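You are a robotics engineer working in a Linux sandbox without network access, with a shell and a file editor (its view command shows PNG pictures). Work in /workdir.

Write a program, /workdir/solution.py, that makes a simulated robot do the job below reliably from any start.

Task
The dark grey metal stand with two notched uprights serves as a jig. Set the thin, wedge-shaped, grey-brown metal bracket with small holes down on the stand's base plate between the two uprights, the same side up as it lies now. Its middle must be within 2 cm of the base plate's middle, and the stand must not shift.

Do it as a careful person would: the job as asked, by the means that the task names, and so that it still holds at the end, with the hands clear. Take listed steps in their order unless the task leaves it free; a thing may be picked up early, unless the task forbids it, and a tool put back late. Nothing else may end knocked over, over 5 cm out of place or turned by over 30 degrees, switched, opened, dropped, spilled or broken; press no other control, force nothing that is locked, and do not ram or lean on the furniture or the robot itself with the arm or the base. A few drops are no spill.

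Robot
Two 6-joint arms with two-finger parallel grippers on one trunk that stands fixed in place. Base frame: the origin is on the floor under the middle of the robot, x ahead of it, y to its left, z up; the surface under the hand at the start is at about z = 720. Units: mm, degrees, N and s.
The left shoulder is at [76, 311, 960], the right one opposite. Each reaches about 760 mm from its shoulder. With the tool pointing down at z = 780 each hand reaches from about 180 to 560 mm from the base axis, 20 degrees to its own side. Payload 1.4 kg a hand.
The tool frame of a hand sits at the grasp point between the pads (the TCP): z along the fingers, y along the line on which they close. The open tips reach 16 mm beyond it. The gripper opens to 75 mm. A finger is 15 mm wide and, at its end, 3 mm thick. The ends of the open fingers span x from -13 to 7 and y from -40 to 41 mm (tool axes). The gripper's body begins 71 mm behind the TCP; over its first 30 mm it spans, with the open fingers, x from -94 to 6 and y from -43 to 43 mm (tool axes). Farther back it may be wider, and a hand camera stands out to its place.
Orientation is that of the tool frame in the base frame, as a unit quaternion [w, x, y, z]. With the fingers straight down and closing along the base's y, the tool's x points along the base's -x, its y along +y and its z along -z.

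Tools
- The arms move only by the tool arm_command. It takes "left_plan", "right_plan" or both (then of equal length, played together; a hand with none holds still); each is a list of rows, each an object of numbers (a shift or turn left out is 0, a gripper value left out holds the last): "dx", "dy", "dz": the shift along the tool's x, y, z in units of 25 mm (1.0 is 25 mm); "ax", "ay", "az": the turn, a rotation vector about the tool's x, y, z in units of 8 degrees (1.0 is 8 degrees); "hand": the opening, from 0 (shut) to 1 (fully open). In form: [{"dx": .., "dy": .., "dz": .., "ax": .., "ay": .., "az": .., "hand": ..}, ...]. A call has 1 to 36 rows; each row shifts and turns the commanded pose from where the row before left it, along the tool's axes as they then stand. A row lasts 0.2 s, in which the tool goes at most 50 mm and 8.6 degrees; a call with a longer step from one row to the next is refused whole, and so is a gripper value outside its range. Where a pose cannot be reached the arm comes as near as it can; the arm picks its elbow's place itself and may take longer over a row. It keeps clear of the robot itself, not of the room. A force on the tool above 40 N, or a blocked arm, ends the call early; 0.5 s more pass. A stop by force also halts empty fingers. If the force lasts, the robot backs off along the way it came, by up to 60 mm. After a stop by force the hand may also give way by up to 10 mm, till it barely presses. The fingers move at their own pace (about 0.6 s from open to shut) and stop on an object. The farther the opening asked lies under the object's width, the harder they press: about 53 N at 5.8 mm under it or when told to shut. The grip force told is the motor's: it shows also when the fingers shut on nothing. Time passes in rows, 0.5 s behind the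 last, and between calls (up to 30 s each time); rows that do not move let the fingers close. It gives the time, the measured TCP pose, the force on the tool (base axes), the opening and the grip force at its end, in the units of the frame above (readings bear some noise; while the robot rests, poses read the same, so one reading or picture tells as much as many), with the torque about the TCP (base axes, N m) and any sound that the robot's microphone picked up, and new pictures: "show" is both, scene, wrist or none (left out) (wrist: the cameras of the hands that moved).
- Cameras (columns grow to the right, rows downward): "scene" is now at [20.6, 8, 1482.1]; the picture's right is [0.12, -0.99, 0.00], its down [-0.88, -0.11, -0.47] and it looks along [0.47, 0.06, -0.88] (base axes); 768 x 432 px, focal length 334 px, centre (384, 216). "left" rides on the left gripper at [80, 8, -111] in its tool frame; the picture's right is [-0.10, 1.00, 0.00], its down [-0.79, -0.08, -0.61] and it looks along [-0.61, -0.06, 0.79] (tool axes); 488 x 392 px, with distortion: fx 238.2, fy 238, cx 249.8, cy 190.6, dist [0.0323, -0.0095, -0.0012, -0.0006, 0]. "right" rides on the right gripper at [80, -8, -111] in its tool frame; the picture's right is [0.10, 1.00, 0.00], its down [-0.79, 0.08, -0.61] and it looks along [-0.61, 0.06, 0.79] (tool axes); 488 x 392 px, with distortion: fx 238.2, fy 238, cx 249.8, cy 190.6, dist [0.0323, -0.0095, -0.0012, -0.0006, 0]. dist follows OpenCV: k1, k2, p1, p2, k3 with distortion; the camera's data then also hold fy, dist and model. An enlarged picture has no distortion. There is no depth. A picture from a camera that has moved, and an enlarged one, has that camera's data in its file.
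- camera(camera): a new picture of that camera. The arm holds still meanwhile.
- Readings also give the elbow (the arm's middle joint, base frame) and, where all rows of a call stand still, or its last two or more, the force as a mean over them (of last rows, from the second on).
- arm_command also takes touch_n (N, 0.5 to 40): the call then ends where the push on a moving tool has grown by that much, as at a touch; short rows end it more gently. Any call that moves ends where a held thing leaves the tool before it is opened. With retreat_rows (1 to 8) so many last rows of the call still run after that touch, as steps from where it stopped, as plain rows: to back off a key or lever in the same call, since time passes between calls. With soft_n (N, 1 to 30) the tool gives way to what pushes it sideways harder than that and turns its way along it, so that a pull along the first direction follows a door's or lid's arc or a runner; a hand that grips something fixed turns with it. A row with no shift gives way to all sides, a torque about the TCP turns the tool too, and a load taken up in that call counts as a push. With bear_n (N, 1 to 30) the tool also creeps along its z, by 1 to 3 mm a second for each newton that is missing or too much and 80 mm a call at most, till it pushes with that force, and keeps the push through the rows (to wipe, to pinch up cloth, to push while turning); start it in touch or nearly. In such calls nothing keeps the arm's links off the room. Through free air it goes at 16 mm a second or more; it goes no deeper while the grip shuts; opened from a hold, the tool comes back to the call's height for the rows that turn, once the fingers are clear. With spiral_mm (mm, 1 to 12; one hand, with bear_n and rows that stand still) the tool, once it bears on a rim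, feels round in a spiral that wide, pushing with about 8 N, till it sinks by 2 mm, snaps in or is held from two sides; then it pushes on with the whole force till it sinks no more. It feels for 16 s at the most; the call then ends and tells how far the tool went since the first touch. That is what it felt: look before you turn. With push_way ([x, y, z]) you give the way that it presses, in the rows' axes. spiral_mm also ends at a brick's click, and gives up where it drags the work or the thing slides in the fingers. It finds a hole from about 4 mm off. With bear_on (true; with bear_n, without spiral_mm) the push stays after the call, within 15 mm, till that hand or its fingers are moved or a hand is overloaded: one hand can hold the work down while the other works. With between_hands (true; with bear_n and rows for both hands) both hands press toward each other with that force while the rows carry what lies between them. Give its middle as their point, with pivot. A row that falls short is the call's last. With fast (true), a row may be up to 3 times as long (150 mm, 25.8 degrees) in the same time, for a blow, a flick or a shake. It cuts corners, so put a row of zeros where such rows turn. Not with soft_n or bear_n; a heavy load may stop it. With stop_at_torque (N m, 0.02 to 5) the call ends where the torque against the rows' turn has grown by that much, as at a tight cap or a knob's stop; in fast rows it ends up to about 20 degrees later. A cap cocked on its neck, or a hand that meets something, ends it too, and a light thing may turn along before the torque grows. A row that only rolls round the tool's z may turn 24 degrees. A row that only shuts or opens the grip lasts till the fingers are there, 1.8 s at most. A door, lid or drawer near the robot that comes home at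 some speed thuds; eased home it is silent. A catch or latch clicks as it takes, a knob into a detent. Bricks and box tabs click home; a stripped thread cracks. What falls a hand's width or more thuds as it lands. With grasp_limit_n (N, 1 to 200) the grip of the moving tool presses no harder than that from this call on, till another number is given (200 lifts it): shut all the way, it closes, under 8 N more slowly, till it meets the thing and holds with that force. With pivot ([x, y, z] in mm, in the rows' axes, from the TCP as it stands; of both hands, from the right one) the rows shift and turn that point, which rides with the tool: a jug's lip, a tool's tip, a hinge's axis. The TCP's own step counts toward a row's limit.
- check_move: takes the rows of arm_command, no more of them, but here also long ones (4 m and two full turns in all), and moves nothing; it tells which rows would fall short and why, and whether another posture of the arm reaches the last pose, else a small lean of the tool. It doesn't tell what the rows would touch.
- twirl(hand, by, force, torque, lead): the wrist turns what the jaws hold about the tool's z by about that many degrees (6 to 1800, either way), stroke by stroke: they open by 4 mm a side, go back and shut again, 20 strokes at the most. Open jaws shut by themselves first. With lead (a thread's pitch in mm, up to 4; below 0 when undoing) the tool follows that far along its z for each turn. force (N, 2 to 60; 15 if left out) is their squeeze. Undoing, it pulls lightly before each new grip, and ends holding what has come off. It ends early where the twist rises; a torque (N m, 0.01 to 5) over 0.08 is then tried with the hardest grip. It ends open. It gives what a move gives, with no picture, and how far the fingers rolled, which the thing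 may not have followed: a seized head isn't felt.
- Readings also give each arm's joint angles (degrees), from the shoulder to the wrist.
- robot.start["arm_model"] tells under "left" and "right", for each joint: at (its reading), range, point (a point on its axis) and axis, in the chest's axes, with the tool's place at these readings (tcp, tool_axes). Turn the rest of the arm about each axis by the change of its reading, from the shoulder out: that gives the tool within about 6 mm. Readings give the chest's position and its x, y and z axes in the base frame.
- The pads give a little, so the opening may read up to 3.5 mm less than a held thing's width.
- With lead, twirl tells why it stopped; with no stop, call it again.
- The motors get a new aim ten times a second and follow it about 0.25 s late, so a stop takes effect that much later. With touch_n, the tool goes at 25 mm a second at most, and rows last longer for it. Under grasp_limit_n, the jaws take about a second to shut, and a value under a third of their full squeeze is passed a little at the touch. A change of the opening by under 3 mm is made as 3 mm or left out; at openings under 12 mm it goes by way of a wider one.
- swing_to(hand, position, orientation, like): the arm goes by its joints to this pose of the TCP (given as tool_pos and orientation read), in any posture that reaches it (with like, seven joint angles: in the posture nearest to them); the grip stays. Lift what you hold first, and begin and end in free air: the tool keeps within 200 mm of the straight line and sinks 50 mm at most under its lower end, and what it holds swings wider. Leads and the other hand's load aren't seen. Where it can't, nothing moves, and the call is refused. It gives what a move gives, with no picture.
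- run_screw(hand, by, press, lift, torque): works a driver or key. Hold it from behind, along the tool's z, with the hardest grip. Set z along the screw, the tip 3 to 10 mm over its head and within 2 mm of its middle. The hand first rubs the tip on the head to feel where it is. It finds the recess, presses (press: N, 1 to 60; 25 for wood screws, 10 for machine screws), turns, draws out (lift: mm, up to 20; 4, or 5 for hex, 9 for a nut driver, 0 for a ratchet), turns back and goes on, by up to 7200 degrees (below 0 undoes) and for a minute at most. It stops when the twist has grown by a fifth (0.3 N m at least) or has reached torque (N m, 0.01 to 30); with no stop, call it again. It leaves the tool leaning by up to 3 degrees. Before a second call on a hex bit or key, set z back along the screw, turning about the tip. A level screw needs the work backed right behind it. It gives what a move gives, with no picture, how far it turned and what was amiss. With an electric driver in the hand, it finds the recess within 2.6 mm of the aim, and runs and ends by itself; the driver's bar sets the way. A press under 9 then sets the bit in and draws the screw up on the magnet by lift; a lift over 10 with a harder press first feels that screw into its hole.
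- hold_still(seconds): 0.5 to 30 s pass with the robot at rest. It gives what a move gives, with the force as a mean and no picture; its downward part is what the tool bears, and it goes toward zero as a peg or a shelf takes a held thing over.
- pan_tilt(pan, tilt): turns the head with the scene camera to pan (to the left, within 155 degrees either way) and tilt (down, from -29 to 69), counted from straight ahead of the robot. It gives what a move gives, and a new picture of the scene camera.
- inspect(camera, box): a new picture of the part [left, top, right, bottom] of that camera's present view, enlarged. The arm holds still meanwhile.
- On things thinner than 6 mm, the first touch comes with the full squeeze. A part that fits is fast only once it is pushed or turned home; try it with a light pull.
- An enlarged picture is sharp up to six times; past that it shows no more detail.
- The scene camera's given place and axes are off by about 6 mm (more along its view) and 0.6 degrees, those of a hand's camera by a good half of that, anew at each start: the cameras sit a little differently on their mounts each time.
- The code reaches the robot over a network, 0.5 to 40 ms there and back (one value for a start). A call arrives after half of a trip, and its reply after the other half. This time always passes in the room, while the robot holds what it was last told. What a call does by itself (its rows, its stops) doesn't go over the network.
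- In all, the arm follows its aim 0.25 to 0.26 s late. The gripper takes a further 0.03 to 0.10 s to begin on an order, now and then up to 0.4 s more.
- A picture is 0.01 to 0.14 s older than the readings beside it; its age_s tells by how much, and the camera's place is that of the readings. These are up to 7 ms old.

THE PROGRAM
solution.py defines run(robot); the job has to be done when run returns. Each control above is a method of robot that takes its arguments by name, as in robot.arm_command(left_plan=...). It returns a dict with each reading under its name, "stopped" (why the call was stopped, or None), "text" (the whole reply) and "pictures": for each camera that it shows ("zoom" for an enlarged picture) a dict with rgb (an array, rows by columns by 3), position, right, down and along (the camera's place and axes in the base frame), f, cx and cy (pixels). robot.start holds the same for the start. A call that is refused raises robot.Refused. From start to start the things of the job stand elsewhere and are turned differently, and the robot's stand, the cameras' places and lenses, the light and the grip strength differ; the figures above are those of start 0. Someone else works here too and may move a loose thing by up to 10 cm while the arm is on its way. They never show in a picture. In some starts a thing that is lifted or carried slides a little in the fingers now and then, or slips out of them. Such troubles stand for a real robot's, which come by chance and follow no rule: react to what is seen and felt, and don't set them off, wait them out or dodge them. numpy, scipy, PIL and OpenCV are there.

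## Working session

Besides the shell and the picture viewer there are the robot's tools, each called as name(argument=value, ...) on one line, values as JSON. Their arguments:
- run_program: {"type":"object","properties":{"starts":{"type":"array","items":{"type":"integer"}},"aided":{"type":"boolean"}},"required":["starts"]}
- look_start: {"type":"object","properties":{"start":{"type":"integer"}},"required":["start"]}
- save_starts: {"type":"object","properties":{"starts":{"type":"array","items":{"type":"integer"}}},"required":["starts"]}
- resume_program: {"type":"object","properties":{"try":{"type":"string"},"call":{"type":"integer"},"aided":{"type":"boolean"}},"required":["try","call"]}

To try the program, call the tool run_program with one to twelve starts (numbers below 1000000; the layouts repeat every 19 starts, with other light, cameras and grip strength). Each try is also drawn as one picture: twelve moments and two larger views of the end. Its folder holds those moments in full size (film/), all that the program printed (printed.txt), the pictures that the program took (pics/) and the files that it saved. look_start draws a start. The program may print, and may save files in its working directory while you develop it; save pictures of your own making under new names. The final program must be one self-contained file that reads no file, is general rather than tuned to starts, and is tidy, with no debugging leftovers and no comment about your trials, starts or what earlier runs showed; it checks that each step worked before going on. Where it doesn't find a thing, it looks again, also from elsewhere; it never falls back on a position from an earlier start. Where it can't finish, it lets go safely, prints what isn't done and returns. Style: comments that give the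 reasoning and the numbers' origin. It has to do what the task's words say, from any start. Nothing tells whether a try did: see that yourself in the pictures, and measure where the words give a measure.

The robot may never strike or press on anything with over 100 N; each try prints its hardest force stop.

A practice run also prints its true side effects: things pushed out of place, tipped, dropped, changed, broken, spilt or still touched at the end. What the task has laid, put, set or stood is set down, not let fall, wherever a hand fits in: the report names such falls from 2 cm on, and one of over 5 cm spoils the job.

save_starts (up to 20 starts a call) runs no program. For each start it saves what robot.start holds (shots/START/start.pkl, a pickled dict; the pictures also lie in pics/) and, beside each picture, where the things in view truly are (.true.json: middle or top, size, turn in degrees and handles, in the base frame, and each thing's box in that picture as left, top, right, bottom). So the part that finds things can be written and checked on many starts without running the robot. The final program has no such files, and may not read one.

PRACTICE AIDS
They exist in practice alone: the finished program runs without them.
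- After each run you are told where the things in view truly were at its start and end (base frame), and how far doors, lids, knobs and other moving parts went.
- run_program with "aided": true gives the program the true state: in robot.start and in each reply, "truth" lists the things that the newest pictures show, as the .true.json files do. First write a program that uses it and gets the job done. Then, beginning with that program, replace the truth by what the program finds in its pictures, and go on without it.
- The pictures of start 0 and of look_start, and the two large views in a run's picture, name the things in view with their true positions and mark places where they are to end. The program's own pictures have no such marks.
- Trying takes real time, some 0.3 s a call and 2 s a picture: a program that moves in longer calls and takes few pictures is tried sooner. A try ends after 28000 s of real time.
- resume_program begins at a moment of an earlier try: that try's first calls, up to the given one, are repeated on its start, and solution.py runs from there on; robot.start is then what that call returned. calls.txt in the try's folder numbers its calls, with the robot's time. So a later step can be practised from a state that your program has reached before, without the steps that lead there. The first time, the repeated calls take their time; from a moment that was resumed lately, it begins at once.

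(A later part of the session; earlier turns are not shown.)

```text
truly, parts that move: solder sucker release button slides from 0 (shut) to 3 (open) mm: -0 at the start, -0 to -0 on the way, -0 at the end; solder sucker plunger slides from 0 (shut) to 36 (open) mm: -0 at the start, -0 to -0 on the way, -0 at the end; multimeter dial turns from 0 (shut) to 180 (open) degrees: 0 at the start, 0 to 0 on the way, 0 at the end; red strip switch turns from -12 (shut) to 12 (open) degrees: -12 at the start, -12 to -12 on the way, -12 at the end
  9.6 left 5 [586.9, 138.4, 780.7] [-5.7, 1.7, 2.2] 0.0 
  10.7 left 3 [594.7, 134.3, 748.9] [-4.3, 1.7, 2.1] 0.0 
      truth b [596.0, 120.0, 722.0] -135.0 0
  12.0 left 4 [596.2, 133.6, 735.5] [-5.6, 1.8, 3.4] 0.0 
      truth b [599.0, 119.0, 722.0] -135.0 0
  12.8 left 1 [600.6, 132.6, 735.0] [-4.0, 1.6, 4.4] 0.0 
      truth b [602.0, -39.0, 722.0] -134.0 0
  16.7 left 17 [603.1, -27.7, 737.4] [-6.3, 4.6, 4.0] 0.0 
  17.4 left 1 [603.1, -28.0, 737.7] [2.0, 0.4, 1.1] 0.0 
  19.6 left 8 [566.9, -16.6, 863.3] [7.7, -3.2, -1.4] 0.0 
  22.7 left 13 [266.7, 338.7, 986.1] [2.7, -1.2, 1.8] 0.0 
SURVEY [602.0, -39.0, 722.0] -134.0 0 [347.0, -156.0, 753.0] -45.0
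PINCH ('right', 35, -14) [array([602., -39.]), array([ 411., -220.]), array([ 347., -156.])]
  26.6 right 11 [576.0, -75.5, 875.6] [-10.1, -4.2, 0.1] 27.4 
  28.1 right 5 [606.4, -56.7, 785.2] [-7.5, -3.6, 1.9] 27.4 
  28.9 right 1 [612.2, -53.0, 770.6] [-7.5, -4.1, 1.5] 27.4 
  29.8 right 2 [613.9, -48.7, 751.5] [0.3, -1.3, 1.6] 27.4 
  30.9 right 3 [615.6, -48.4, 740.2] [1.7, -0.2, 0.5] 27.4 
      truth b [604.0, -38.0, 722.0] -134.0 0
  31.7 right 1 [618.0, -47.2, 739.4] [-5.2, -2.8, 2.4] 27.4 
      truth b [608.0, -45.0, 723.0] -128.0 0
  33.2 right 4 [618.9, -46.9, 738.7] [-7.1, -3.7, 2.3] 0.0 
      truth b [597.0, -49.0, 745.0] -128.0 3
  34.9 right 6 [609.1, -52.5, 762.8] [2.6, 0.9, -3.3] 0.0 
   grip [-4.1 -3.8  3. ] 3
      truth b [407.0, -225.0, 753.0] -129.0 3
  38.5 right 14 [419.5, -229.8, 767.7] [4.7, 0.7, -4.0] 0.0 
   grip [-3.6 -2.7 -0.1] 3
      truth b [348.0, -166.0, 754.0] -129.0 3
  40.2 right 6 [359.0, -169.4, 768.4] [3.7, 0.0, -2.8] 0.0 
   grip [-3.8 -4.7 -0.4] 3
      truth b [351.0, -162.0, 746.0] -129.0 2
  41.0 right 1 [362.4, -165.9, 760.6] [-0.3, -0.5, 3.3] 0.0 
      truth b [348.0, -163.0, 732.0] -129.0 2
  42.3 right 4 [358.9, -166.8, 745.9] [1.2, -0.6, 1.8] 0.0 
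      truth b [350.0, -162.0, 730.0] -129.0 0
  43.1 right 1 [360.9, -165.9, 744.1] [-0.5, -1.7, 5.4] 0.0 
      truth b [355.0, -161.0, 730.0] -129.0 0
  43.8 right 1 [364.8, -164.2, 743.7] [-1.1, -1.4, 6.8] 0.0 
      truth b [353.0, -156.0, 730.0] -129.0 0
  45.3 right 4 [365.9, -164.7, 743.9] [-1.9, -1.9, 4.8] 14.1 
      truth b [351.0, -157.0, 730.0] -129.0 0
  47.4 right 8 [331.2, -185.4, 865.9] [-0.9, 0.8, -4.7] 14.1 
  49.4 right 7 [263.4, -338.5, 984.8] [-1.3, 2.2, -3.1] 14.1 
SURVEY [351.0, -157.0, 730.0] -129.0 0 [347.0, -156.0, 753.0] -45.0
Done: the bracket lies 4 mm from the plate's middle.

start 22: the program ran to its end; ended at 48 s after 47 calls; force stops 0; side effects: none; picture: runs/008_start22/film.png
truly, at the start (base frame, mm): bent shield plate middle [596.0, 111.0, 722.0], turned -135.0 degrees; soldering iron rest middle [598.0, -93.0, 753.0], turned -45.0 degrees; solder sucker plunger middle [589.0, -295.0, 730.0], slid to -0.0 (shut 0.0, open 36.0); red meter probe middle [528.0, -377.0, 727.0], turned -135.0 degrees; blue solder sucker middle [666.0, -218.0, 730.0], turned -135.0 degrees; black meter probe middle [556.0, -406.0, 727.0], turned -135.0 degrees
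truly, at the end (base frame, mm): bent shield plate middle [597.0, -98.0, 730.0], turned -129.0 degrees; soldering iron rest middle [598.0, -93.0, 753.0], turned -45.0 degrees; red meter probe middle [528.0, -377.0, 727.0], turned -135.0 degrees; black meter probe middle [556.0, -406.0, 727.0], turned -135.0 degrees; solder sucker plunger middle [589.0, -295.0, 730.0], slid to -0.0 (shut 0.0, open 36.0); red test lead middle [580.0, -472.0, 725.0]; solder sucker release button middle [625.0, -259.0, 743.0], slid to -0.0 (shut 0.0, open 3.0)
truly, parts that move: solder sucker plunger slides from 0 (shut) to 36 (open) mm: -0 at the start, -0 to -0 on the way, -0 at the end; solder sucker release button slides from 0 (shut) to 3 (open) mm: -0 at the start, -0 to -0 on the way, -0 at the end; multimeter dial turns from 0 (shut) to 180 (open) degrees: 0 at the start, 0 to 0 on the way, 0 at the end
, 785.0] [-10.6, 3.4, 0.5] 0.0 
  10.6 left 3 [604.7, 117.6, 752.8] [-11.9, 4.1, 1.9] 0.0 
  11.9 left 4 [603.9, 117.6, 741.0] [-6.4, 1.7, 3.1] 0.0 
      truth b [598.0, 110.0, 722.0] -135.0 0
  12.6 left 1 [606.7, 116.7, 741.1] [5.3, -1.5, 2.2] 0.0 
      truth b [555.0, 60.0, 722.0] -135.0 0
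  14.9 left 9 [560.9, 61.2, 741.8] [6.3, -1.7, 1.8] 0.0 
      truth b [543.0, 51.0, 722.0] -135.0 0
  15.8 left 2 [548.1, 52.9, 742.2] [9.6, -3.8, 1.6] 0.0 
      truth b [532.0, 56.0, 722.0] -135.0 0
  18.1 left 9 [515.2, 66.0, 864.1] [5.3, -2.3, 0.4] 0.0 
  20.6 left 10 [267.9, 340.5, 982.4] [3.8, 0.4, 1.8] 0.0 
SURVEY [532.0, 56.0, 722.0] -135.0 0 [598.0, -93.0, 753.0] -45.0
PINCH ('right', 35, -14) [array([532.,  56.]), array([534., -29.]), array([598., -93.])]
  24.7 right 12 [505.5, 21.6, 873.6] [-8.5, -6.9, 0.0] 27.2 
  26.2 right 5 [535.0, 41.4, 785.6] [-7.7, -6.2, 1.4] 27.2 
  26.9 right 1 [541.3, 44.9, 769.0] [-9.8, -6.2, 1.4] 27.2 
  27.9 right 2 [542.6, 46.0, 750.9] [-6.3, -4.2, 1.7] 27.2 
  29.0 right 3 [546.3, 46.2, 741.5] [-1.0, -0.7, 1.0] 27.2 
  29.7 right 1 [545.9, 45.8, 734.4] [-4.4, -3.4, 2.0] 27.2 
      truth b [533.0, 56.0, 722.0] -135.0 0
  30.4 right 1 [548.3, 47.4, 734.3] [-2.0, -1.2, 2.8] 27.2 
      truth b [534.0, 56.0, 723.0] -129.0 0
  31.9 right 4 [548.9, 48.4, 734.6] [-4.4, -2.8, 3.1] 0.0 
      truth b [523.0, 48.0, 750.0] -129.0 3
  33.6 right 6 [538.8, 42.1, 762.7] [1.5, 1.5, -3.1] 0.0 
   grip [-4.7  0.5 -2.1] 3
      truth b [527.0, -34.0, 752.0] -130.0 2
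  35.2 right 5 [542.4, -40.4, 764.6] [7.6, 5.0, -3.2] 0.0 
   grip [-4.4  0.5 -2.2] 2
      truth b [597.0, -96.0, 770.0] -130.0 1
  37.1 right 7 [611.4, -102.5, 780.7] [-13.6, -3.4, 1.8] 0.0 
   grip [-4.1 -0.1 -4. ] 1
      truth b [597.0, -98.0, 747.0] -130.0 1
  38.1 right 2 [611.9, -103.7, 757.9] [-0.6, -0.6, 2.3] 0.0 
      truth b [595.0, -99.0, 735.0] -130.0 1
  39.2 right 3 [609.2, -105.0, 746.1] [0.4, -0.7, 1.6] 0.0 
      truth b [595.0, -99.0, 731.0] -129.0 1
  39.9 right 1 [609.2, -105.0, 741.8] [-3.8, -1.5, 3.3] 0.0 
      truth b [597.0, -98.0, 731.0] -129.0 1
  40.6 right 1 [611.1, -104.1, 741.6] [-2.1, 0.2, 3.1] 0.0 
      truth b [597.0, -98.0, 730.0] -129.0 0
  42.1 right 4 [611.1, -103.7, 741.7] [-0.6, 0.6, 3.1] 14.0 
  44.2 right 8 [579.4, -122.6, 866.4] [7.8, 2.8, -0.3] 14.0 
  46.9 right 11 [267.7, -340.3, 987.3] [3.8, -0.9, -0.1] 14.0 
SURVEY [597.0, -98.0, 730.0] -129.0 0 [598.0, -93.0, 753.0] -45.0
Done: the bracket lies 5 mm from the plate's middle.

start 23: the program ran to its end; ended at 31 s after 33 calls; force stops 0; side effects: none; picture: runs/008_start23/film.png
truly, at the start (base frame, mm): bent shield plate middle [490.0, -5.0, 722.0], turned -135.0 degrees; soldering iron rest middle [321.0, -154.0, 753.0], turned -45.0 degrees; solder sucker plunger middle [447.0, -295.0, 730.0], slid to -0.0 (shut 0.0, open 36.0); solder sucker release button middle [483.0, -259.0, 743.0], slid to -0.0 (shut 0.0, open 3.0); red meter probe middle [387.0, -378.0, 727.0], turned -135.0 degrees; blue solder sucker middle [524.0, -218.0, 730.0], turned -135.0 degrees; black meter probe middle [415.0, -406.0, 727.0], turned -135.0 degrees; red test lead middle [438.0, -472.0, 725.0]; block battery middle [608.0, -240.0, 744.0], turned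 -125.0 degrees; black test lead middle [474.0, -489.0, 724.0]; teal multimeter middle [615.0, -375.0, 741.0], turned -135.0 degrees; small flux brush middle [619.0, -97.0, 724.0], turned -133.0 degrees; flux tin lid middle [658.0, -134.0, 739.0], turned -135.0 degrees; tin of flux paste middle [658.0, -134.0, 730.0], turned -135.0 degrees; reel of solder wire middle [705.0, -264.0, 737.0], turned -135.0 degrees
truly, at the end (base frame, mm): bent shield plate middle [316.0, -153.0, 730.0], turned -132.0 degrees; soldering iron rest middle [321.0, -154.0, 753.0], turned -45.0 degrees; red meter probe middle [387.0, -378.0, 727.0], turned -135.0 degrees; black meter probe middle [415.0, -406.0, 727.0], turned -135.0 degrees; solder sucker plunger middle [447.0, -295.0, 730.0], slid to -0.0 (shut 0.0, open 36.0); solder sucker release button middle [483.0, -259.0, 743.0], slid to -0.0 (shut 0.0, open 3.0); red test lead middle [438.0, -472.0, 725.0]; black test lead middle [474.0, -489.0, 724.0]; blue solder sucker middle [524.0, -218.0, 730.0], turned -135.0 degrees; multimeter dial middle [607.0, -367.0, 757.0], turned to 0.0 degrees (shut 0.0, open 180.0); teal multimeter middle [615.0, -375.0, 741.0], turned -135.0 degrees; block battery middle [608.0, -240.0, 744.0], turned -125.0 degrees
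truly, parts that move: solder sucker plunger slides from 0 (shut) to 36 (open) mm: -0 at the start, -0 to -0 on the way, -0 at the end; solder sucker release button slides from 0 (shut) to 3 (open) mm: -0 at the start, -0 to -0 on the way, -0 at the end; multimeter dial turns from 0 (shut) to 180 (open) degrees: 0 at the start, 0 to 0 on the way, 0 at the end
  1.2 left 3 [266.1, 341.5, 983.7] [3.4, 1.6, 0.9] 74.9 
  2.5 right 4 [267.4, -338.9, 985.9] [4.4, 1.4, 2.2] 74.9 
SURVEY [490.0, -5.0, 722.0] -135.0 0 [321.0, -154.0, 753.0] -45.0
PINCH ('right', 20, -14) [array([490.,  -5.]), array([544., -59.]), array([ 385., -218.]), array([ 321., -154.])]
  6.4 right 10 [467.1, -37.6, 876.2] [-6.1, -3.0, -0.7] 27.0 
  7.9 right 5 [496.9, -17.8, 784.9] [-8.1, -5.3, -0.2] 27.0 
  8.7 right 1 [502.2, -14.5, 769.7] [-5.1, -3.8, 2.0] 27.0 
  9.7 right 2 [505.3, -14.5, 751.9] [-2.7, -0.8, 0.7] 27.0 
  10.9 right 3 [508.1, -12.5, 741.0] [0.0, 0.9, 2.1] 27.0 
  11.6 right 1 [508.3, -12.0, 736.3] [-2.3, -1.8, 2.1] 27.0 
      truth b [491.0, -5.0, 722.0] -135.0 0
  12.4 right 1 [509.1, -11.6, 735.8] [-5.7, -3.6, 3.6] 27.0 
      truth b [491.0, -4.0, 723.0] -132.0 1
  13.9 right 4 [509.8, -11.0, 736.1] [-5.4, -3.2, 3.1] 0.0 
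      truth b [481.0, -11.0, 754.0] -132.0 2
  15.8 right 6 [500.2, -16.9, 767.7] [-6.1, -3.4, -2.1] 0.0 
   grip [-4.   1.3 -1.8] 2
      truth b [381.0, -222.0, 759.0] -132.0 1
  19.6 right 16 [398.5, -227.1, 770.9] [4.0, 0.7, -2.9] 0.0 
   grip [-3.5 -0.4 -3.6] 1
      truth b [317.0, -158.0, 756.0] -132.0 1
  21.4 right 6 [334.7, -164.3, 768.7] [3.2, -0.2, -1.2] 0.0 
   grip [-2.8  0.5 -2.8] 1
      truth b [321.0, -154.0, 749.0] -132.0 0
  22.2 right 1 [339.0, -160.3, 760.9] [0.2, -1.3, 2.9] 0.0 
      truth b [317.0, -156.0, 733.0] -132.0 1
  23.5 right 4 [335.3, -162.7, 744.9] [-0.1, 0.3, 1.1] 0.0 
      truth b [317.0, -156.0, 731.0] -132.0 0
  24.2 right 1 [335.5, -163.4, 742.7] [-2.1, -0.3, 6.5] 0.0 
  25.0 right 1 [335.5, -163.3, 742.6] [-4.0, -0.9, 9.6] 0.0 
      truth b [317.0, -153.0, 730.0] -132.0 0
  26.6 right 4 [337.3, -163.0, 742.1] [-2.3, -0.9, 7.5] 14.0 
      truth b [316.0, -153.0, 730.0] -132.0 0
  28.7 right 8 [300.2, -185.0, 868.8] [-1.2, 0.1, -2.6] 14.0 
  30.2 right 5 [262.1, -338.8, 985.4] [-1.4, 1.7, 0.0] 14.0 
SURVEY [316.0, -153.0, 730.0] -132.0 0 [321.0, -154.0, 753.0] -45.0
Done: the bracket lies 5 mm from the plate's middle.

start 24: the program ran to its end; ended at 31 s after 33 calls; force stops 0; side effects: none; picture: runs/008_start24/film.png
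truly, at the start (base frame, mm): bent shield plate middle [513.0, 88.0, 722.0], turned -135.0 degrees; soldering iron rest middle [477.0, -125.0, 753.0], turned -45.0 degrees; solder sucker release button middle [554.0, -259.0, 743.0], slid to -0.0 (shut 0.0, open 3.0); solder sucker plunger middle [518.0, -295.0, 730.0], slid to -0.0 (shut 0.0, open 36.0); blue solder sucker middle [595.0, -218.0, 730.0], turned -135.0 degrees; red meter probe middle [457.0, -378.0, 727.0], turned -135.0 degrees; black meter probe middle [485.0, -406.0, 727.0], turned -135.0 degrees; small flux brush middle [690.0, -97.0, 724.0], turned -133.0 degrees
truly, at the end (base frame, mm): bent shield plate middle [472.0, -120.0, 730.0], turned -132.0 degrees; soldering iron rest middle [477.0, -125.0, 753.0], turned -45.0 degrees; red meter probe middle [457.0, -378.0, 727.0], turned -135.0 degrees; black meter probe middle [485.0, -406.0, 727.0], turned -135.0 degrees; solder sucker plunger middle [518.0, -295.0, 730.0], slid to -0.0 (shut 0.0, open 36.0); red test lead middle [509.0, -472.0, 725.0]; solder sucker release button middle [554.0, -259.0, 743.0], slid to -0.0 (shut 0.0, open 3.0); black test lead middle [545.0, -489.0, 724.0]; blue solder sucker middle [595.0, -218.0, 730.0], turned -135.0 degrees
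truly, parts that move: solder sucker release button slides from 0 (shut) to 3 (open) mm: -0 at the start, -0 to -0 on the way, -0 at the end; solder sucker plunger slides from 0 (shut) to 36 (open) mm: -0 at the start, -0 to -0 on the way, -0 at the end; multimeter dial turns from 0 (shut) to 180 (open) degrees: 0 at the start, 0 to 0 on the way, 0 at the end
  1.7 left 6 [266.8, 340.5, 984.5] [3.0, -0.8, -0.6] 75.0 
  3.5 right 6 [265.2, -339.8, 986.4] [3.3, 1.1, 1.7] 75.0 
SURVEY [513.0, 88.0, 722.0] -135.0 0 [477.0, -125.0, 753.0] -45.0
PINCH ('right', 35, -14) [array([513.,  88.]), array([413., -61.]), array([ 477., -125.])]
  7.7 right 12 [487.4, 53.3, 875.6] [2.8, 1.8, 0.2] 27.1 
  9.2 right 5 [515.2, 72.9, 785.6] [-8.4, -5.9, 1.7] 27.1 
  9.9 right 1 [521.1, 76.5, 770.2] [-1.4, -0.4, 0.7] 27.1 
  10.8 right 2 [524.5, 77.7, 751.7] [-5.1, -3.6, 3.0] 27.1 
  12.2 right 4 [526.3, 78.3, 739.4] [-2.9, -2.5, 1.4] 27.1 
  12.9 right 1 [526.7, 78.4, 733.6] [-6.5, -5.1, 1.9] 27.1 
      truth b [514.0, 88.0, 722.0] -135.0 0
  13.6 right 1 [527.8, 79.4, 731.3] [-4.6, -3.3, 2.8] 27.1 
      truth b [510.0, 95.0, 723.0] -132.0 1
  15.1 right 4 [529.1, 80.0, 731.7] [-3.5, -3.0, 3.6] 0.0 
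      truth b [501.0, 87.0, 753.0] -132.0 3
  16.8 right 6 [519.9, 74.1, 763.1] [1.0, 0.4, -2.4] 0.0 
   grip [-2.5  7.1 -4.7] 3
      truth b [406.0, -58.0, 760.0] -132.0 2
  19.2 right 9 [422.6, -72.8, 767.6] [4.7, 4.8, -3.0] 0.0 
   grip [ 0.3  6.7 -7.2] 2
      truth b [475.0, -122.0, 769.0] -132.0 0
  21.1 right 7 [489.8, -134.5, 775.9] [-4.9, -1.1, 1.6] 0.0 
   grip [-0.5  3.9 -7.7] 0
      truth b [476.0, -123.0, 751.0] -132.0 0
  22.1 right 2 [490.1, -135.1, 757.7] [-2.2, 0.1, 3.3] 0.0 
      truth b [474.0, -124.0, 737.0] -132.0 0
  23.2 right 3 [488.1, -136.3, 744.0] [-1.9, -0.1, 2.3] 0.0 
      truth b [473.0, -124.0, 732.0] -132.0 1
  23.9 right 1 [487.4, -136.6, 739.1] [-0.7, -0.1, 1.7] 0.0 
      truth b [474.0, -124.0, 731.0] -132.0 0
  24.6 right 1 [488.4, -135.9, 737.5] [-3.0, -0.7, 5.6] 0.0 
      truth b [472.0, -120.0, 730.0] -132.0 0
  26.1 right 4 [488.6, -135.9, 737.6] [-3.3, -0.7, 3.6] 14.0 
  28.2 right 8 [455.0, -155.1, 869.4] [2.7, 0.7, -2.2] 14.0 
  30.3 right 8 [265.0, -337.5, 984.4] [-1.6, 1.0, -2.7] 14.0 
SURVEY [472.0, -120.0, 730.0] -132.0 0 [477.0, -125.0, 753.0] -45.0
Done: the bracket lies 7 mm from the plate's middle.

start 25: the program ran to its end; ended at 31 s after 33 calls; force stops 0; side effects: none; picture: runs/008_start25/film.png
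truly, at the start (base frame, mm): bent shield plate middle [523.0, 100.0, 722.0], turned -135.0 degrees; soldering iron rest middle [473.0, -196.0, 753.0], turned -45.0 degrees; red meter probe middle [457.0, -378.0, 727.0], turned -135.0 degrees; blue solder sucker middle [595.0, -218.0, 730.0], turned -135.0 degrees; black meter probe middle [485.0, -406.0, 727.0], turned -135.0 degrees
truly, at the end (base frame, mm): bent shield plate middle [471.0, -198.0, 730.0], turned -131.0 degrees; soldering iron rest middle [473.0, -196.0, 753.0], turned -45.0 degrees; red meter probe middle [457.0, -378.0, 727.0], turned -135.0 degrees; black meter probe middle [485.0, -406.0, 727.0], turned -135.0 degrees; solder sucker plunger middle [518.0, -295.0, 730.0], slid to -0.0 (shut 0.0, open 36.0); red test lead middle [509.0, -472.0, 725.0]; solder sucker release button middle [554.0, -259.0, 743.0], slid to -0.0 (shut 0.0, open 3.0); black test lead middle [545.0, -489.0, 724.0]; blue solder sucker middle [595.0, -218.0, 730.0], turned -135.0 degrees
truly, parts that move: solder sucker plunger slides from 0 (shut) to 36 (open) mm: -0 at the start, -0 to -0 on the way, -0 at the end; solder sucker release button slides from 0 (shut) to 3 (open) mm: -0 at the start, -0 to -0 on the way, -0 at the end; multimeter dial turns from 0 (shut) to 180 (open) degrees: 0 at the start, 0 to 0 on the way, 0 at the end
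  1.1 left 3 [266.0, 342.5, 986.8] [4.3, 1.0, 2.3] 75.0 
  2.7 right 5 [265.3, -340.7, 988.0] [5.6, -1.9, 2.7] 75.0 
SURVEY [523.0, 100.0, 722.0] -135.0 0 [473.0, -196.0, 753.0] -45.0
PINCH ('right', 35, -14) [array([523., 100.]), array([ 409., -132.]), array([ 473., -196.])]
  7.3 right 13 [496.3, 64.1, 874.2] [-8.0, -8.5, -1.2] 27.4 
  8.8 right 5 [525.9, 85.8, 784.6] [-9.3, -7.3, 1.0] 27.4 
  9.5 right 1 [530.9, 89.4, 770.1] [-6.3, -3.7, 1.5] 27.4 
  10.4 right 2 [535.8, 89.7, 751.9] [-5.3, -4.9, 2.8] 27.4 
  11.8 right 4 [538.0, 90.6, 740.9] [-7.0, -5.3, 3.8] 27.4 
  12.5 right 1 [538.1, 90.9, 736.3] [-0.8, -0.2, 2.7] 27.4 
      truth b [524.0, 101.0, 722.0] -135.0 0
  13.2 right 1 [540.4, 92.5, 735.8] [-5.1, -3.8, 4.2] 27.4 
      truth b [524.0, 103.0, 722.0] -131.0 0
  14.7 right 4 [540.6, 93.5, 736.0] [-6.3, -4.2, 3.5] 0.0 
      truth b [515.0, 95.0, 751.0] -131.0 3
  16.4 right 6 [532.0, 86.5, 766.1] [3.0, 1.4, -2.9] 0.0 
   grip [-4.3  3.   0.4] 3
      truth b [402.0, -137.0, 757.0] -131.0 3
  19.5 right 13 [418.2, -144.3, 768.1] [3.9, 3.2, -2.9] 0.0 
   grip [-4.7  1.6 -3.7] 3
      truth b [472.0, -197.0, 763.0] -131.0 2
  21.4 right 7 [487.2, -204.2, 774.5] [-5.1, -0.3, 1.3] 0.0 
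   grip [-4.4  0.9 -3.1] 2
      truth b [471.0, -200.0, 746.0] -131.0 2
  22.3 right 2 [485.8, -206.7, 757.2] [-0.5, 0.8, 2.2] 0.0 
      truth b [469.0, -201.0, 733.0] -131.0 2
  23.4 right 3 [483.8, -208.1, 744.6] [0.2, 0.8, 1.3] 0.0 
      truth b [470.0, -201.0, 731.0] -131.0 1
  24.1 right 1 [485.4, -207.5, 742.4] [-0.2, 1.2, 2.7] 0.0 
      truth b [473.0, -200.0, 730.0] -131.0 0
  24.8 right 1 [487.4, -207.1, 741.2] [-2.0, 0.6, 5.4] 0.0 
      truth b [472.0, -197.0, 730.0] -131.0 0
  26.3 right 4 [489.0, -207.3, 741.4] [-0.5, 0.5, 3.5] 14.1 
      truth b [471.0, -198.0, 730.0] -131.0 0
  28.4 right 8 [455.6, -226.0, 866.8] [2.6, 2.1, -2.5] 14.1 
  30.3 right 7 [265.3, -338.0, 983.4] [-0.5, 0.6, -2.2] 14.1 
SURVEY [471.0, -198.0, 730.0] -131.0 0 [473.0, -196.0, 753.0] -45.0
Done: the bracket lies 3 mm from the plate's middle.

start 26: the program ran to its end; ended at 29 s after 31 calls; force stops 0; side effects: none; picture: runs/008_start26/film.png
truly, at the start (base frame, mm): bent shield plate middle [536.0, -48.0, 722.0], turned -135.0 degrees; soldering iron rest middle [281.0, -127.0, 753.0], turned -45.0 degrees; solder sucker plunger middle [447.0, -295.0, 730.0], slid to -0.0 (shut 0.0, open 36.0); red meter probe middle [387.0, -378.0, 727.0], turned -135.0 degrees; solder sucker release button middle [483.0, -259.0, 743.0], slid to -0.0 (shut 0.0, open 3.0); black meter probe middle [415.0, -406.0, 727.0], turned -135.0 degrees; blue solder sucker middle [524.0, -218.0, 730.0], turned -135.0 degrees; red test lead middle [438.0, -472.0, 725.0]; black test lead middle [474.0, -489.0, 724.0]; block battery middle [608.0, -240.0, 744.0], turned -125.0 degrees; multimeter dial middle [607.0, -367.0, 757.0], turned to 0.0 degrees (shut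 0.0, open 180.0); teal multimeter middle [615.0, -375.0, 741.0], turned -135.0 degrees; small flux brush middle [619.0, -97.0, 724.0], turned -133.0 degrees; flux tin lid middle [658.0, -134.0, 739.0], turned -135.0 degrees; tin of flux paste middle [658.0, -134.0, 730.0], turned -135.0 degrees; reel of solder wire middle [705.0, -264.0, 737.0], turned -135.0 degrees
truly, at the end (base frame, mm): bent shield plate middle [284.0, -133.0, 730.0], turned -132.0 degrees; soldering iron rest middle [281.0, -127.0, 753.0], turned -45.0 degrees; red meter probe middle [387.0, -378.0, 727.0], turned -135.0 degrees; black meter probe middle [415.0, -406.0, 727.0], turned -135.0 degrees; solder sucker plunger middle [447.0, -295.0, 730.0], slid to -0.0 (shut 0.0, open 36.0); solder sucker release button middle [483.0, -259.0, 743.0], slid to -0.0 (shut 0.0, open 3.0); red test lead middle [438.0, -472.0, 725.0]; black test lead middle [474.0, -489.0, 724.0]; blue solder sucker middle [524.0, -218.0, 730.0], turned -135.0 degrees; multimeter dial middle [607.0, -367.0, 757.0], turned to 0.0 degrees (shut 0.0, open 180.0); teal multimeter middle [615.0, -375.0, 741.0], turned -135.0 degrees; block battery middle [608.0, -240.0, 744.0], turned -125.0 degrees
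truly, parts that move: solder sucker plunger slides from 0 (shut) to 36 (open) mm: -0 at the start, -0 to -0 on the way, -0 at the end; solder sucker release button slides from 0 (shut) to 3 (open) mm: -0 at the start, -0 to -0 on the way, -0 at the end; multimeter dial turns from 0 (shut) to 180 (open) degrees: 0 at the start, 0 to 0 on the way, 0 at the end
  2.1 left 8 [267.5, 338.8, 983.7] [-2.4, -1.0, -1.6] 74.9 
  3.2 right 3 [268.4, -339.2, 986.9] [3.3, 0.1, 0.8] 74.9 
SURVEY [536.0, -48.0, 722.0] -135.0 0 [281.0, -127.0, 753.0] -45.0
PINCH ('right', 20, -14) [array([536., -48.]), array([ 345., -191.]), array([ 281., -127.])]
  7.0 right 10 [515.9, -80.2, 873.5] [-9.7, -5.4, -0.9] 27.3 
  8.5 right 5 [547.1, -63.5, 786.6] [-11.2, -6.1, 1.3] 27.3 
  9.2 right 1 [550.9, -61.1, 770.8] [-5.1, -4.2, 0.6] 27.3 
  10.2 right 2 [550.4, -55.8, 752.8] [-4.0, -2.0, 1.2] 27.3 
  11.5 right 4 [552.7, -54.4, 741.4] [-5.4, -3.3, 3.2] 27.3 
  12.2 right 1 [552.9, -54.5, 741.2] [0.5, 0.2, 4.2] 27.3 
      truth b [543.0, -49.0, 722.0] -133.0 0
  13.7 right 4 [556.8, -51.4, 741.4] [-8.0, -3.7, 2.7] 0.0 
      truth b [532.0, -55.0, 745.0] -133.0 3
  15.4 right 6 [547.5, -57.6, 765.7] [-2.7, -0.6, -2.4] 0.0 
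   grip [-4.  -3.9  5.2] 3
      truth b [343.0, -198.0, 753.0] -133.0 3
  18.4 right 12 [358.1, -198.9, 770.9] [5.0, 2.3, -3.0] 0.0 
   grip [-5.1 -5.2  2.4] 3
      truth b [285.0, -141.0, 750.0] -133.0 3
  20.1 right 6 [297.2, -138.1, 768.8] [3.1, 1.5, -1.4] 0.0 
   grip [ -5.9 -10.    3.3] 3
      truth b [288.0, -136.0, 743.0] -133.0 2
  20.9 right 1 [300.0, -133.7, 761.3] [0.3, -1.3, 2.7] 0.0 
      truth b [285.0, -137.0, 730.0] -133.0 0
  22.2 right 4 [296.0, -134.6, 748.0] [0.5, -0.1, 6.3] 0.0 
  22.9 right 1 [296.0, -134.6, 747.6] [-1.8, -1.1, 11.6] 0.0 
      truth b [285.0, -132.0, 730.0] -132.0 0
  24.4 right 4 [298.7, -134.3, 747.4] [-0.9, -1.3, 10.3] 14.0 
      truth b [284.0, -133.0, 730.0] -132.0 0
  26.5 right 8 [265.2, -156.0, 867.6] [1.4, -1.0, -3.4] 14.0 
  28.2 right 6 [262.8, -340.8, 988.4] [-4.8, 0.6, -4.0] 14.0 
SURVEY [284.0, -133.0, 730.0] -132.0 0 [281.0, -127.0, 753.0] -45.0
Done: the bracket lies 7 mm from the plate's middle.

start 27: the program ran to its end; ended at 30 s after 31 calls; force stops 0; side effects: none; picture: runs/008_start27/film.png
truly, at the start (base frame, mm): bent shield plate middle [518.0, -48.0, 722.0], turned -135.0 degrees; soldering iron rest middle [373.0, -23.0, 753.0], turned -45.0 degrees; solder sucker plunger middle [482.0, -260.0, 730.0], slid to -0.0 (shut 0.0, open 36.0); red meter probe middle [422.0, -342.0, 727.0], turned -135.0 degrees; solder sucker release button middle [518.0, -224.0, 743.0], slid to -0.0 (shut 0.0, open 3.0); black meter probe middle [450.0, -370.0, 727.0], turned -135.0 degrees; blue solder sucker middle [560.0, -183.0, 730.0], turned -135.0 degrees; red test lead middle [473.0, -437.0, 725.0]; black test lead middle [509.0, -454.0, 724.0]; block battery middle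 [643.0, -205.0, 744.0], turned -125.0 degrees; multimeter dial middle [643.0, -332.0, 757.0], turned to 0.0 degrees (shut 0.0, open 180.0); teal multimeter middle [651.0, -339.0, 741.0], turned -135.0 degrees; small flux brush middle [655.0, -61.0, 724.0], turned -133.0 degrees; flux tin lid middle [693.0, -99.0, 739.0], turned -135.0 degrees; tin of flux paste middle [693.0, -99.0, 730.0], turned -135.0 degrees; reel of solder wire middle [741.0, -229.0, 737.0], turned -135.0 degrees
truly, at the end (base frame, mm): bent shield plate middle [379.0, -33.0, 730.0], turned -131.0 degrees; soldering iron rest middle [373.0, -23.0, 753.0], turned -45.0 degrees; red meter probe middle [422.0, -342.0, 727.0], turned -135.0 degrees; black meter probe middle [450.0, -370.0, 727.0], turned -135.0 degrees; solder sucker plunger middle [482.0, -260.0, 730.0], slid to -0.0 (shut 0.0, open 36.0); red test lead middle [473.0, -437.0, 725.0]; solder sucker release button middle [518.0, -224.0, 743.0], slid to -0.0 (shut 0.0, open 3.0); black test lead middle [509.0, -454.0, 724.0]; blue solder sucker middle [560.0, -183.0, 730.0], turned -135.0 degrees; multimeter dial middle [643.0, -332.0, 757.0], turned to 0.0 degrees (shut 0.0, open 180.0)
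truly, parts that move: solder sucker plunger slides from 0 (shut) to 36 (open) mm: -0 at the start, -0 to -0 on the way, -0 at the end; solder sucker release button slides from 0 (shut) to 3 (open) mm: -0 at the start, -0 to -0 on the way, -0 at the end; multimeter dial turns from 0 (shut) to 180 (open) degrees: 0 at the start, 0 to 0 on the way, 0 at the end
  1.9 left 7 [264.2, 340.2, 986.5] [0.7, -0.7, 3.3] 75.0 
  3.3 right 4 [266.7, -341.2, 985.7] [5.1, 0.2, 2.0] 75.0 
SURVEY [518.0, -48.0, 722.0] -135.0 0 [373.0, -23.0, 753.0] -45.0
PINCH ('right', 20, -14) [array([518., -48.]), array([437., -87.]), array([373., -23.])]
  7.2 right 10 [496.8, -80.4, 876.1] [-9.5, -5.0, -0.4] 27.3 
  8.8 right 5 [527.7, -63.7, 785.2] [-7.6, -4.2, 1.3] 27.3 
  9.6 right 1 [533.2, -60.6, 769.8] [-2.7, -2.1, 1.7] 27.3 
  10.6 right 2 [534.5, -56.3, 754.3] [2.3, 0.2, -0.1] 27.3 
  12.0 right 4 [534.6, -53.7, 742.0] [3.3, 0.3, 3.4] 27.3 
  12.7 right 1 [535.2, -54.5, 741.6] [1.6, 0.5, 3.0] 27.3 
      truth b [523.0, -55.0, 723.0] -131.0 1
  14.3 right 4 [536.0, -52.5, 742.0] [-4.7, -1.8, 3.9] 0.0 
      truth b [513.0, -59.0, 746.0] -131.0 3
  16.0 right 6 [528.0, -58.5, 765.9] [-4.2, -1.7, -1.6] 0.0 
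   grip [-5.6 -6.   4.4] 3
      truth b [435.0, -96.0, 749.0] -131.0 2
  17.6 right 5 [449.2, -93.8, 767.9] [6.3, 2.2, -2.2] 0.0 
   grip [-6.4 -7.7  3.4] 2
      truth b [376.0, -41.0, 748.0] -131.0 2
  19.4 right 6 [388.9, -36.6, 767.4] [1.4, 0.1, -0.5] 0.0 
   grip [ -7.3 -10.    3.9] 2
      truth b [379.0, -34.0, 748.0] -131.0 1
  20.2 right 1 [390.8, -29.1, 767.3] [-2.5, -2.3, 1.7] 0.0 
      truth b [379.0, -33.0, 731.0] -131.0 0
  21.7 right 5 [390.9, -28.7, 749.7] [-1.9, -1.3, 5.2] 0.0 
  22.5 right 1 [391.0, -28.7, 749.5] [0.7, -0.6, 7.3] 0.0 
      truth b [379.0, -33.0, 730.0] -131.0 0
  24.4 right 4 [391.5, -28.8, 750.4] [-0.8, -0.4, -0.3] 14.1 
  26.6 right 8 [364.6, -45.9, 868.7] [3.8, 1.9, -0.7] 14.1 
  28.9 right 9 [264.7, -336.3, 981.0] [-2.9, 0.6, -3.2] 14.1 
SURVEY [379.0, -33.0, 730.0] -131.0 0 [373.0, -23.0, 753.0] -45.0
Done: the bracket lies 12 mm from the plate's middle.

start 28: the program ran to its end; ended at 46 s after 45 calls; force stops 0; side effects: none; picture: runs/008_start28/film.png
truly, at the start (base frame, mm): bent shield plate middle [571.0, 49.0, 722.0], turned -135.0 degrees; soldering iron rest middle [373.0, -226.0, 753.0], turned -45.0 degrees; solder sucker plunger middle [482.0, -331.0, 730.0], slid to -0.0 (shut 0.0, open 36.0); blue solder sucker middle [560.0, -253.0, 730.0], turned -135.0 degrees; red meter probe middle [422.0, -413.0, 727.0], turned -135.0 degrees; black meter probe middle [450.0, -441.0, 727.0], turned -135.0 degrees; block battery middle [643.0, -276.0, 744.0], turned -125.0 degrees; red test lead middle [473.0, -507.0, 725.0]; small flux brush middle [655.0, -132.0, 724.0], turned -133.0 degrees; flux tin lid middle [693.0, -170.0, 739.0], turned -135.0 degrees; tin of flux paste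 middle [693.0, -170.0, 730.0], turned -135.0 degrees; black test lead middle [509.0, -525.0, 724.0]; teal multimeter middle [651.0, -410.0, 741.0], turned -135.0 degrees
truly, at the end (base frame, mm): bent shield plate middle [377.0, -226.0, 730.0], turned -129.0 degrees; soldering iron rest middle [373.0, -226.0, 753.0], turned -45.0 degrees; red meter probe middle [422.0, -413.0, 727.0], turned -135.0 degrees; black meter probe middle [450.0, -441.0, 727.0], turned -135.0 degrees; solder sucker plunger middle [482.0, -331.0, 730.0], slid to -0.0 (shut 0.0, open 36.0); solder sucker release button middle [518.0, -295.0, 743.0], slid to -0.0 (shut 0.0, open 3.0); red test lead middle [473.0, -507.0, 725.0]; blue solder sucker middle [560.0, -253.0, 730.0], turned -135.0 degrees; black test lead middle [509.0, -525.0, 724.0]; multimeter dial middle [643.0, -402.0, 757.0], turned to 0.0 degrees (shut 0.0, open 180.0)
truly, parts that move: solder sucker plunger slides from 0 (shut) to 36 (open) mm: -0 at the start, -0 to -0 on the way, -0 at the end; multimeter dial turns from 0 (shut) to 180 (open) degrees: 0 at the start, 0 to 0 on the way, 0 at the end; solder sucker release button slides from 0 (shut) to 3 (open) mm: -0 at the start, -0 to -0 on the way, -0 at the end; red strip switch turns from -12 (shut) to 12 (open) degrees: -12 at the start, -12 to -12 on the way, -12 at the end
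  8.1 left 5 [568.7, 59.4, 786.4] [3.5, -1.2, 0.4] 0.0 
  9.2 left 3 [575.3, 57.5, 749.7] [-8.2, 4.2, 2.0] 0.0 
      truth b [572.0, 48.0, 722.0] -135.0 0
  10.3 left 3 [579.3, 55.1, 745.0] [-2.5, 0.5, 1.5] 0.0 
      truth b [573.0, 48.0, 722.0] -135.0 0
  11.0 left 1 [580.4, 53.5, 744.6] [-1.5, 0.6, 2.3] 0.0 
      truth b [553.0, 47.0, 722.0] -135.0 0
  12.5 left 5 [558.4, 51.6, 745.1] [6.8, -2.3, 1.5] 0.0 
      truth b [537.0, 47.0, 722.0] -135.0 0
  13.4 left 2 [542.3, 51.7, 745.1] [8.6, -2.0, 1.7] 0.0 
      truth b [523.0, 54.0, 722.0] -134.0 0
  15.8 left 9 [512.2, 68.0, 866.8] [3.4, -1.9, 0.2] 0.0 
  18.4 left 10 [266.7, 342.0, 983.5] [5.9, -0.5, 2.4] 0.0 
SURVEY [523.0, 54.0, 722.0] -134.0 0 [373.0, -226.0, 753.0] -45.0
PINCH ('right', 30, -14) [array([523.,  54.]), array([ 309., -162.]), array([ 373., -226.])]
  22.4 right 12 [494.6, 21.3, 878.7] [-9.9, -7.5, -1.7] 27.3 
  23.9 right 5 [526.9, 42.1, 786.9] [-3.2, -2.1, 0.9] 27.3 
  24.7 right 1 [532.6, 46.6, 772.9] [-10.0, -7.8, 1.3] 27.3 
  25.6 right 2 [539.1, 45.1, 758.4] [4.0, 2.7, 0.8] 27.3 
      truth b [526.0, 56.0, 722.0] -134.0 0
  27.1 right 5 [540.8, 45.4, 743.3] [-0.4, 0.5, 4.5] 27.3 
      truth b [528.0, 58.0, 722.0] -134.0 0
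  27.8 right 1 [543.0, 47.1, 742.9] [-2.7, -1.2, 4.9] 27.3 
      truth b [534.0, 49.0, 722.0] -128.0 0
  29.3 right 4 [543.6, 48.4, 743.0] [-1.8, -0.6, 3.9] 0.0 
      truth b [520.0, 39.0, 741.0] -128.0 4
  31.0 right 6 [530.4, 40.2, 762.7] [-0.3, 0.5, -1.3] 0.0 
   grip [-5.4 -8.5  6.6] 4
      truth b [308.0, -170.0, 753.0] -129.0 4
  34.8 right 16 [319.0, -173.2, 771.4] [2.4, 2.3, -2.9] 0.0 
   grip [-2.6 -5.2  3.3] 4
      truth b [376.0, -230.0, 752.0] -129.0 3
  36.7 right 7 [386.8, -235.4, 769.9] [-5.4, 0.3, 1.4] 0.0 
   grip [-1.  -3.8  2.8] 3
      truth b [378.0, -231.0, 740.0] -129.0 2
  37.4 right 1 [388.5, -236.9, 757.6] [-0.5, 1.7, 4.3] 0.0 
      truth b [380.0, -231.0, 731.0] -129.0 0
  38.5 right 3 [390.1, -235.9, 748.3] [-0.3, 0.1, 3.5] 0.0 
      truth b [380.0, -230.0, 730.0] -129.0 0
  39.3 right 1 [390.6, -235.9, 747.8] [-2.4, 0.3, 8.2] 0.0 
      truth b [380.0, -226.0, 730.0] -129.0 0
  40.8 right 4 [392.8, -236.0, 747.4] [-3.0, -0.6, 8.0] 14.0 
      truth b [377.0, -226.0, 730.0] -129.0 0
  42.9 right 8 [359.2, -255.4, 866.2] [-1.9, 0.2, -3.2] 14.0 
  44.6 right 6 [264.3, -339.0, 985.5] [-5.0, 1.6, -2.5] 14.0 
SURVEY [377.0, -226.0, 730.0] -129.0 0 [373.0, -226.0, 753.0] -45.0
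Done: the bracket lies 4 mm from the plate's middle.

start 29: the program ran to its end; ended at 31 s after 33 calls; force stops 0; side effects: none; picture: runs/008_start29/film.png
truly, at the start (base frame, mm): bent shield plate middle [602.0, -110.0, 722.0], turned -135.0 degrees; soldering iron rest middle [495.0, -85.0, 753.0], turned -45.0 degrees; solder sucker plunger middle [553.0, -331.0, 730.0], slid to -0.0 (shut 0.0, open 36.0); red meter probe middle [493.0, -413.0, 727.0], turned -135.0 degrees; solder sucker release button middle [589.0, -295.0, 743.0], slid to -0.0 (shut 0.0, open 3.0); black meter probe middle [521.0, -441.0, 727.0], turned -135.0 degrees; blue solder sucker middle [630.0, -253.0, 730.0], turned -135.0 degrees
truly, at the end (base frame, mm): bent shield plate middle [493.0, -86.0, 730.0], turned -130.0 degrees; soldering iron rest middle [495.0, -85.0, 753.0], turned -45.0 degrees; red meter probe middle [493.0, -413.0, 727.0], turned -135.0 degrees; black meter probe middle [521.0, -441.0, 727.0], turned -135.0 degrees; solder sucker plunger middle [553.0, -331.0, 730.0], slid to -0.0 (shut 0.0, open 36.0); solder sucker release button middle [589.0, -295.0, 743.0], slid to -0.0 (shut 0.0, open 3.0); red test lead middle [544.0, -507.0, 725.0]; blue solder sucker middle [630.0, -253.0, 730.0], turned -135.0 degrees
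truly, parts that move: solder sucker plunger slides from 0 (shut) to 36 (open) mm: -0 at the start, -0 to -0 on the way, -0 at the end; solder sucker release button slides from 0 (shut) to 3 (open) mm: -0 at the start, -0 to -0 on the way, -0 at the end; multimeter dial turns from 0 (shut) to 180 (open) degrees: 0 at the start, 0 to 0 on the way, 0 at the end
  1.9 left 7 [265.5, 341.5, 983.1] [1.9, -0.9, -2.7] 75.1 
  3.3 right 4 [267.4, -339.2, 984.8] [5.1, 1.9, 2.1] 75.1 
SURVEY [602.0, -110.0, 722.0] -135.0 0 [495.0, -85.0, 753.0] -45.0
PINCH ('right', 30, -14) [array([ 602., -110.]), array([ 559., -149.]), array([495., -85.])]
  7.4 right 10 [575.5, -147.7, 875.5] [-11.6, -2.2, -0.4] 27.2 
  9.0 right 5 [606.4, -128.0, 785.0] [-9.8, -3.3, 1.7] 27.2 
  9.8 right 1 [612.7, -124.1, 770.4] [-10.1, -2.5, 1.5] 27.2 
  10.7 right 2 [615.0, -119.8, 753.6] [-6.5, -3.6, 1.6] 27.2 
  12.1 right 4 [616.1, -117.9, 737.0] [-10.8, -4.2, 2.6] 27.2 
  12.9 right 1 [618.1, -118.0, 733.5] [-2.0, -1.3, 2.3] 27.2 
      truth b [603.0, -110.0, 722.0] -135.0 0
  13.6 right 1 [619.6, -116.9, 731.3] [-3.6, -1.5, 1.4] 27.2 
      truth b [604.0, -111.0, 723.0] -130.0 0
  15.2 right 4 [620.3, -116.2, 731.2] [-3.6, -2.1, 2.4] 0.0 
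      truth b [591.0, -115.0, 753.0] -130.0 3
  16.9 right 6 [609.3, -121.5, 762.8] [-1.6, -0.5, -3.8] 0.0 
   grip [-4.9  2.1 -5.3] 3
      truth b [550.0, -150.0, 756.0] -130.0 3
  18.1 right 3 [567.5, -157.2, 764.9] [3.7, 1.2, -1.8] 0.0 
   grip [-3.9  2.1 -6.2] 3
      truth b [490.0, -92.0, 760.0] -130.0 3
  19.9 right 6 [507.8, -99.4, 769.1] [5.4, 1.6, -1.7] 0.0 
   grip [-3.9  2.4 -6. ] 3
      truth b [496.0, -86.0, 762.0] -130.0 1
  20.7 right 1 [513.0, -93.4, 770.3] [-1.0, -1.7, 3.5] 0.0 
      truth b [491.0, -87.0, 735.0] -130.0 1
  22.5 right 6 [507.8, -94.7, 743.7] [0.4, -0.4, 2.2] 0.0 
      truth b [491.0, -87.0, 731.0] -130.0 1
  23.2 right 1 [507.8, -94.8, 739.6] [0.5, -0.8, 1.4] 0.0 
      truth b [494.0, -86.0, 730.0] -130.0 0
  24.0 right 1 [510.3, -93.3, 738.5] [-1.0, -2.2, 3.0] 0.0 
      truth b [493.0, -86.0, 730.0] -130.0 0
  25.5 right 4 [510.3, -93.2, 738.6] [-1.6, -0.7, 2.0] 13.9 
  27.6 right 8 [476.0, -112.2, 867.1] [4.4, 2.1, -0.9] 13.9 
  30.0 right 9 [264.8, -337.2, 985.1] [0.5, 1.3, -4.0] 13.9 
SURVEY [493.0, -86.0, 730.0] -130.0 0 [495.0, -85.0, 753.0] -45.0
Done: the bracket lies 2 mm from the plate's middle.

start 30: the program ran to its end; ended at 47 s after 45 calls; force stops 0; side effects: none; picture: runs/008_start30/film.png
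truly, at the start (base frame, mm): bent shield plate middle [589.0, 105.0, 722.0], turned -135.0 degrees; soldering iron rest middle [503.0, -258.0, 753.0], turned -45.0 degrees; solder sucker plunger middle [518.0, -366.0, 730.0], slid to -0.0 (shut 0.0, open 36.0); blue solder sucker middle [595.0, -289.0, 730.0], turned -135.0 degrees; red meter probe middle [457.0, -448.0, 727.0], turned -135.0 degrees
truly, at the end (base frame, mm): bent shield plate middle [499.0, -260.0, 730.0], turned -130.0 degrees; soldering iron rest middle [503.0, -258.0, 753.0], turned -45.0 degrees; red meter probe middle [457.0, -448.0, 727.0], turned -135.0 degrees; solder sucker plunger middle [518.0, -366.0, 730.0], slid to -0.0 (shut 0.0, open 36.0); black meter probe middle [485.0, -476.0, 727.0], turned -135.0 degrees; solder sucker release button middle [554.0, -330.0, 743.0], slid to -0.0 (shut 0.0, open 3.0); red test lead middle [509.0, -543.0, 725.0]; blue solder sucker middle [595.0, -289.0, 730.0], turned -135.0 degrees; black test lead middle [545.0, -560.0, 724.0]
truly, parts that move: solder sucker plunger slides from 0 (shut) to 36 (open) mm: -0 at the start, -0 to -0 on the way, -0 at the end; solder sucker release button slides from 0 (shut) to 3 (open) mm: -0 at the start, -0 to -0 on the way, -0 at the end; red strip switch turns from -12 (shut) to 12 (open) degrees: -12 at the start, -12 to -12 on the way, -12 at the end; multimeter dial turns from 0 (shut) to 180 (open) degrees: 0 at the start, 0 to 0 on the way, 0 at the end
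ft 5 [588.7, 119.4, 785.4] [-12.4, 4.3, 1.6] 0.0 
  9.7 left 3 [593.4, 112.0, 751.7] [-8.7, 3.9, 2.0] 0.0 
      truth b [590.0, 105.0, 722.0] -135.0 0
  10.8 left 3 [598.0, 110.4, 745.0] [-10.2, 3.8, 5.0] 0.0 
      truth b [592.0, 104.0, 722.0] -135.0 0
  11.5 left 1 [599.9, 109.9, 745.0] [-7.9, 3.2, 3.4] 0.0 
      truth b [558.0, 69.0, 722.0] -135.0 0
  13.6 left 8 [558.8, 69.2, 745.1] [3.4, 0.1, 2.7] 0.0 
      truth b [541.0, 64.0, 722.0] -135.0 0
  14.5 left 2 [541.3, 65.1, 745.7] [6.9, -2.4, 1.1] 0.0 
      truth b [529.0, 68.0, 722.0] -135.0 0
  16.8 left 9 [510.2, 79.8, 865.3] [6.4, -1.4, -0.3] 0.0 
  19.4 left 10 [267.8, 338.8, 985.8] [5.8, -0.9, 2.2] 0.0 
SURVEY [529.0, 68.0, 722.0] -135.0 0 [503.0, -258.0, 753.0] -45.0
PINCH ('right', 35, -14) [array([529.,  68.]), array([ 439., -194.]), array([ 503., -258.])]
  23.4 right 12 [505.6, 34.4, 876.6] [-9.5, -6.5, 0.2] 27.3 
  24.9 right 5 [531.8, 52.8, 784.2] [-5.2, -4.1, 2.0] 27.3 
  25.6 right 1 [537.9, 56.7, 769.1] [-8.1, -5.8, 1.4] 27.3 
  26.6 right 2 [539.4, 58.5, 753.3] [-0.3, 0.0, 0.1] 27.3 
      truth b [530.0, 69.0, 722.0] -135.0 0
  27.9 right 4 [543.5, 60.4, 743.9] [-5.6, -4.2, 3.6] 27.3 
      truth b [532.0, 71.0, 722.0] -135.0 0
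  28.7 right 1 [546.4, 62.1, 743.3] [-11.7, -7.7, 7.5] 27.2 
      truth b [535.0, 64.0, 723.0] -129.0 0
  30.2 right 4 [547.1, 62.9, 744.0] [-4.3, -3.9, 3.7] 0.0 
      truth b [525.0, 56.0, 742.0] -130.0 4
  31.9 right 6 [536.2, 56.9, 764.9] [-1.5, -1.8, -2.8] 0.0 
   grip [-7.5 -7.5  8.1] 4
      truth b [434.0, -203.0, 747.0] -130.0 4
  35.2 right 14 [447.7, -206.7, 766.8] [4.6, 0.7, -2.8] 0.0 
   grip [-5.5 -2.6  5. ] 4
      truth b [504.0, -259.0, 755.0] -130.0 3
  37.2 right 7 [517.2, -266.1, 775.1] [-5.2, 1.5, 1.1] 0.0 
   grip [-2.9 -0.5  5.5] 3
      truth b [504.0, -262.0, 738.0] -130.0 3
  38.1 right 2 [516.7, -269.9, 757.7] [0.0, 0.4, 2.5] 0.0 
      truth b [507.0, -262.0, 731.0] -130.0 0
  39.2 right 3 [519.2, -269.6, 749.7] [-0.4, 0.0, 2.8] 0.0 
      truth b [507.0, -262.0, 730.0] -130.0 0
  39.9 right 1 [519.4, -269.9, 749.2] [-5.4, -0.4, 7.7] 0.0 
      truth b [506.0, -260.0, 730.0] -129.0 0
  41.4 right 4 [519.8, -269.9, 749.1] [-1.0, 0.0, 5.1] 14.0 
      truth b [499.0, -260.0, 730.0] -130.0 0
  43.5 right 8 [489.2, -287.7, 864.2] [0.7, 0.5, -2.0] 14.0 
  45.7 right 7 [264.3, -338.2, 983.2] [-2.0, 0.1, -1.9] 14.0 
SURVEY [499.0, -260.0, 730.0] -130.0 0 [503.0, -258.0, 753.0] -45.0
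Done: the bracket lies 4 mm from the plate's middle.
```

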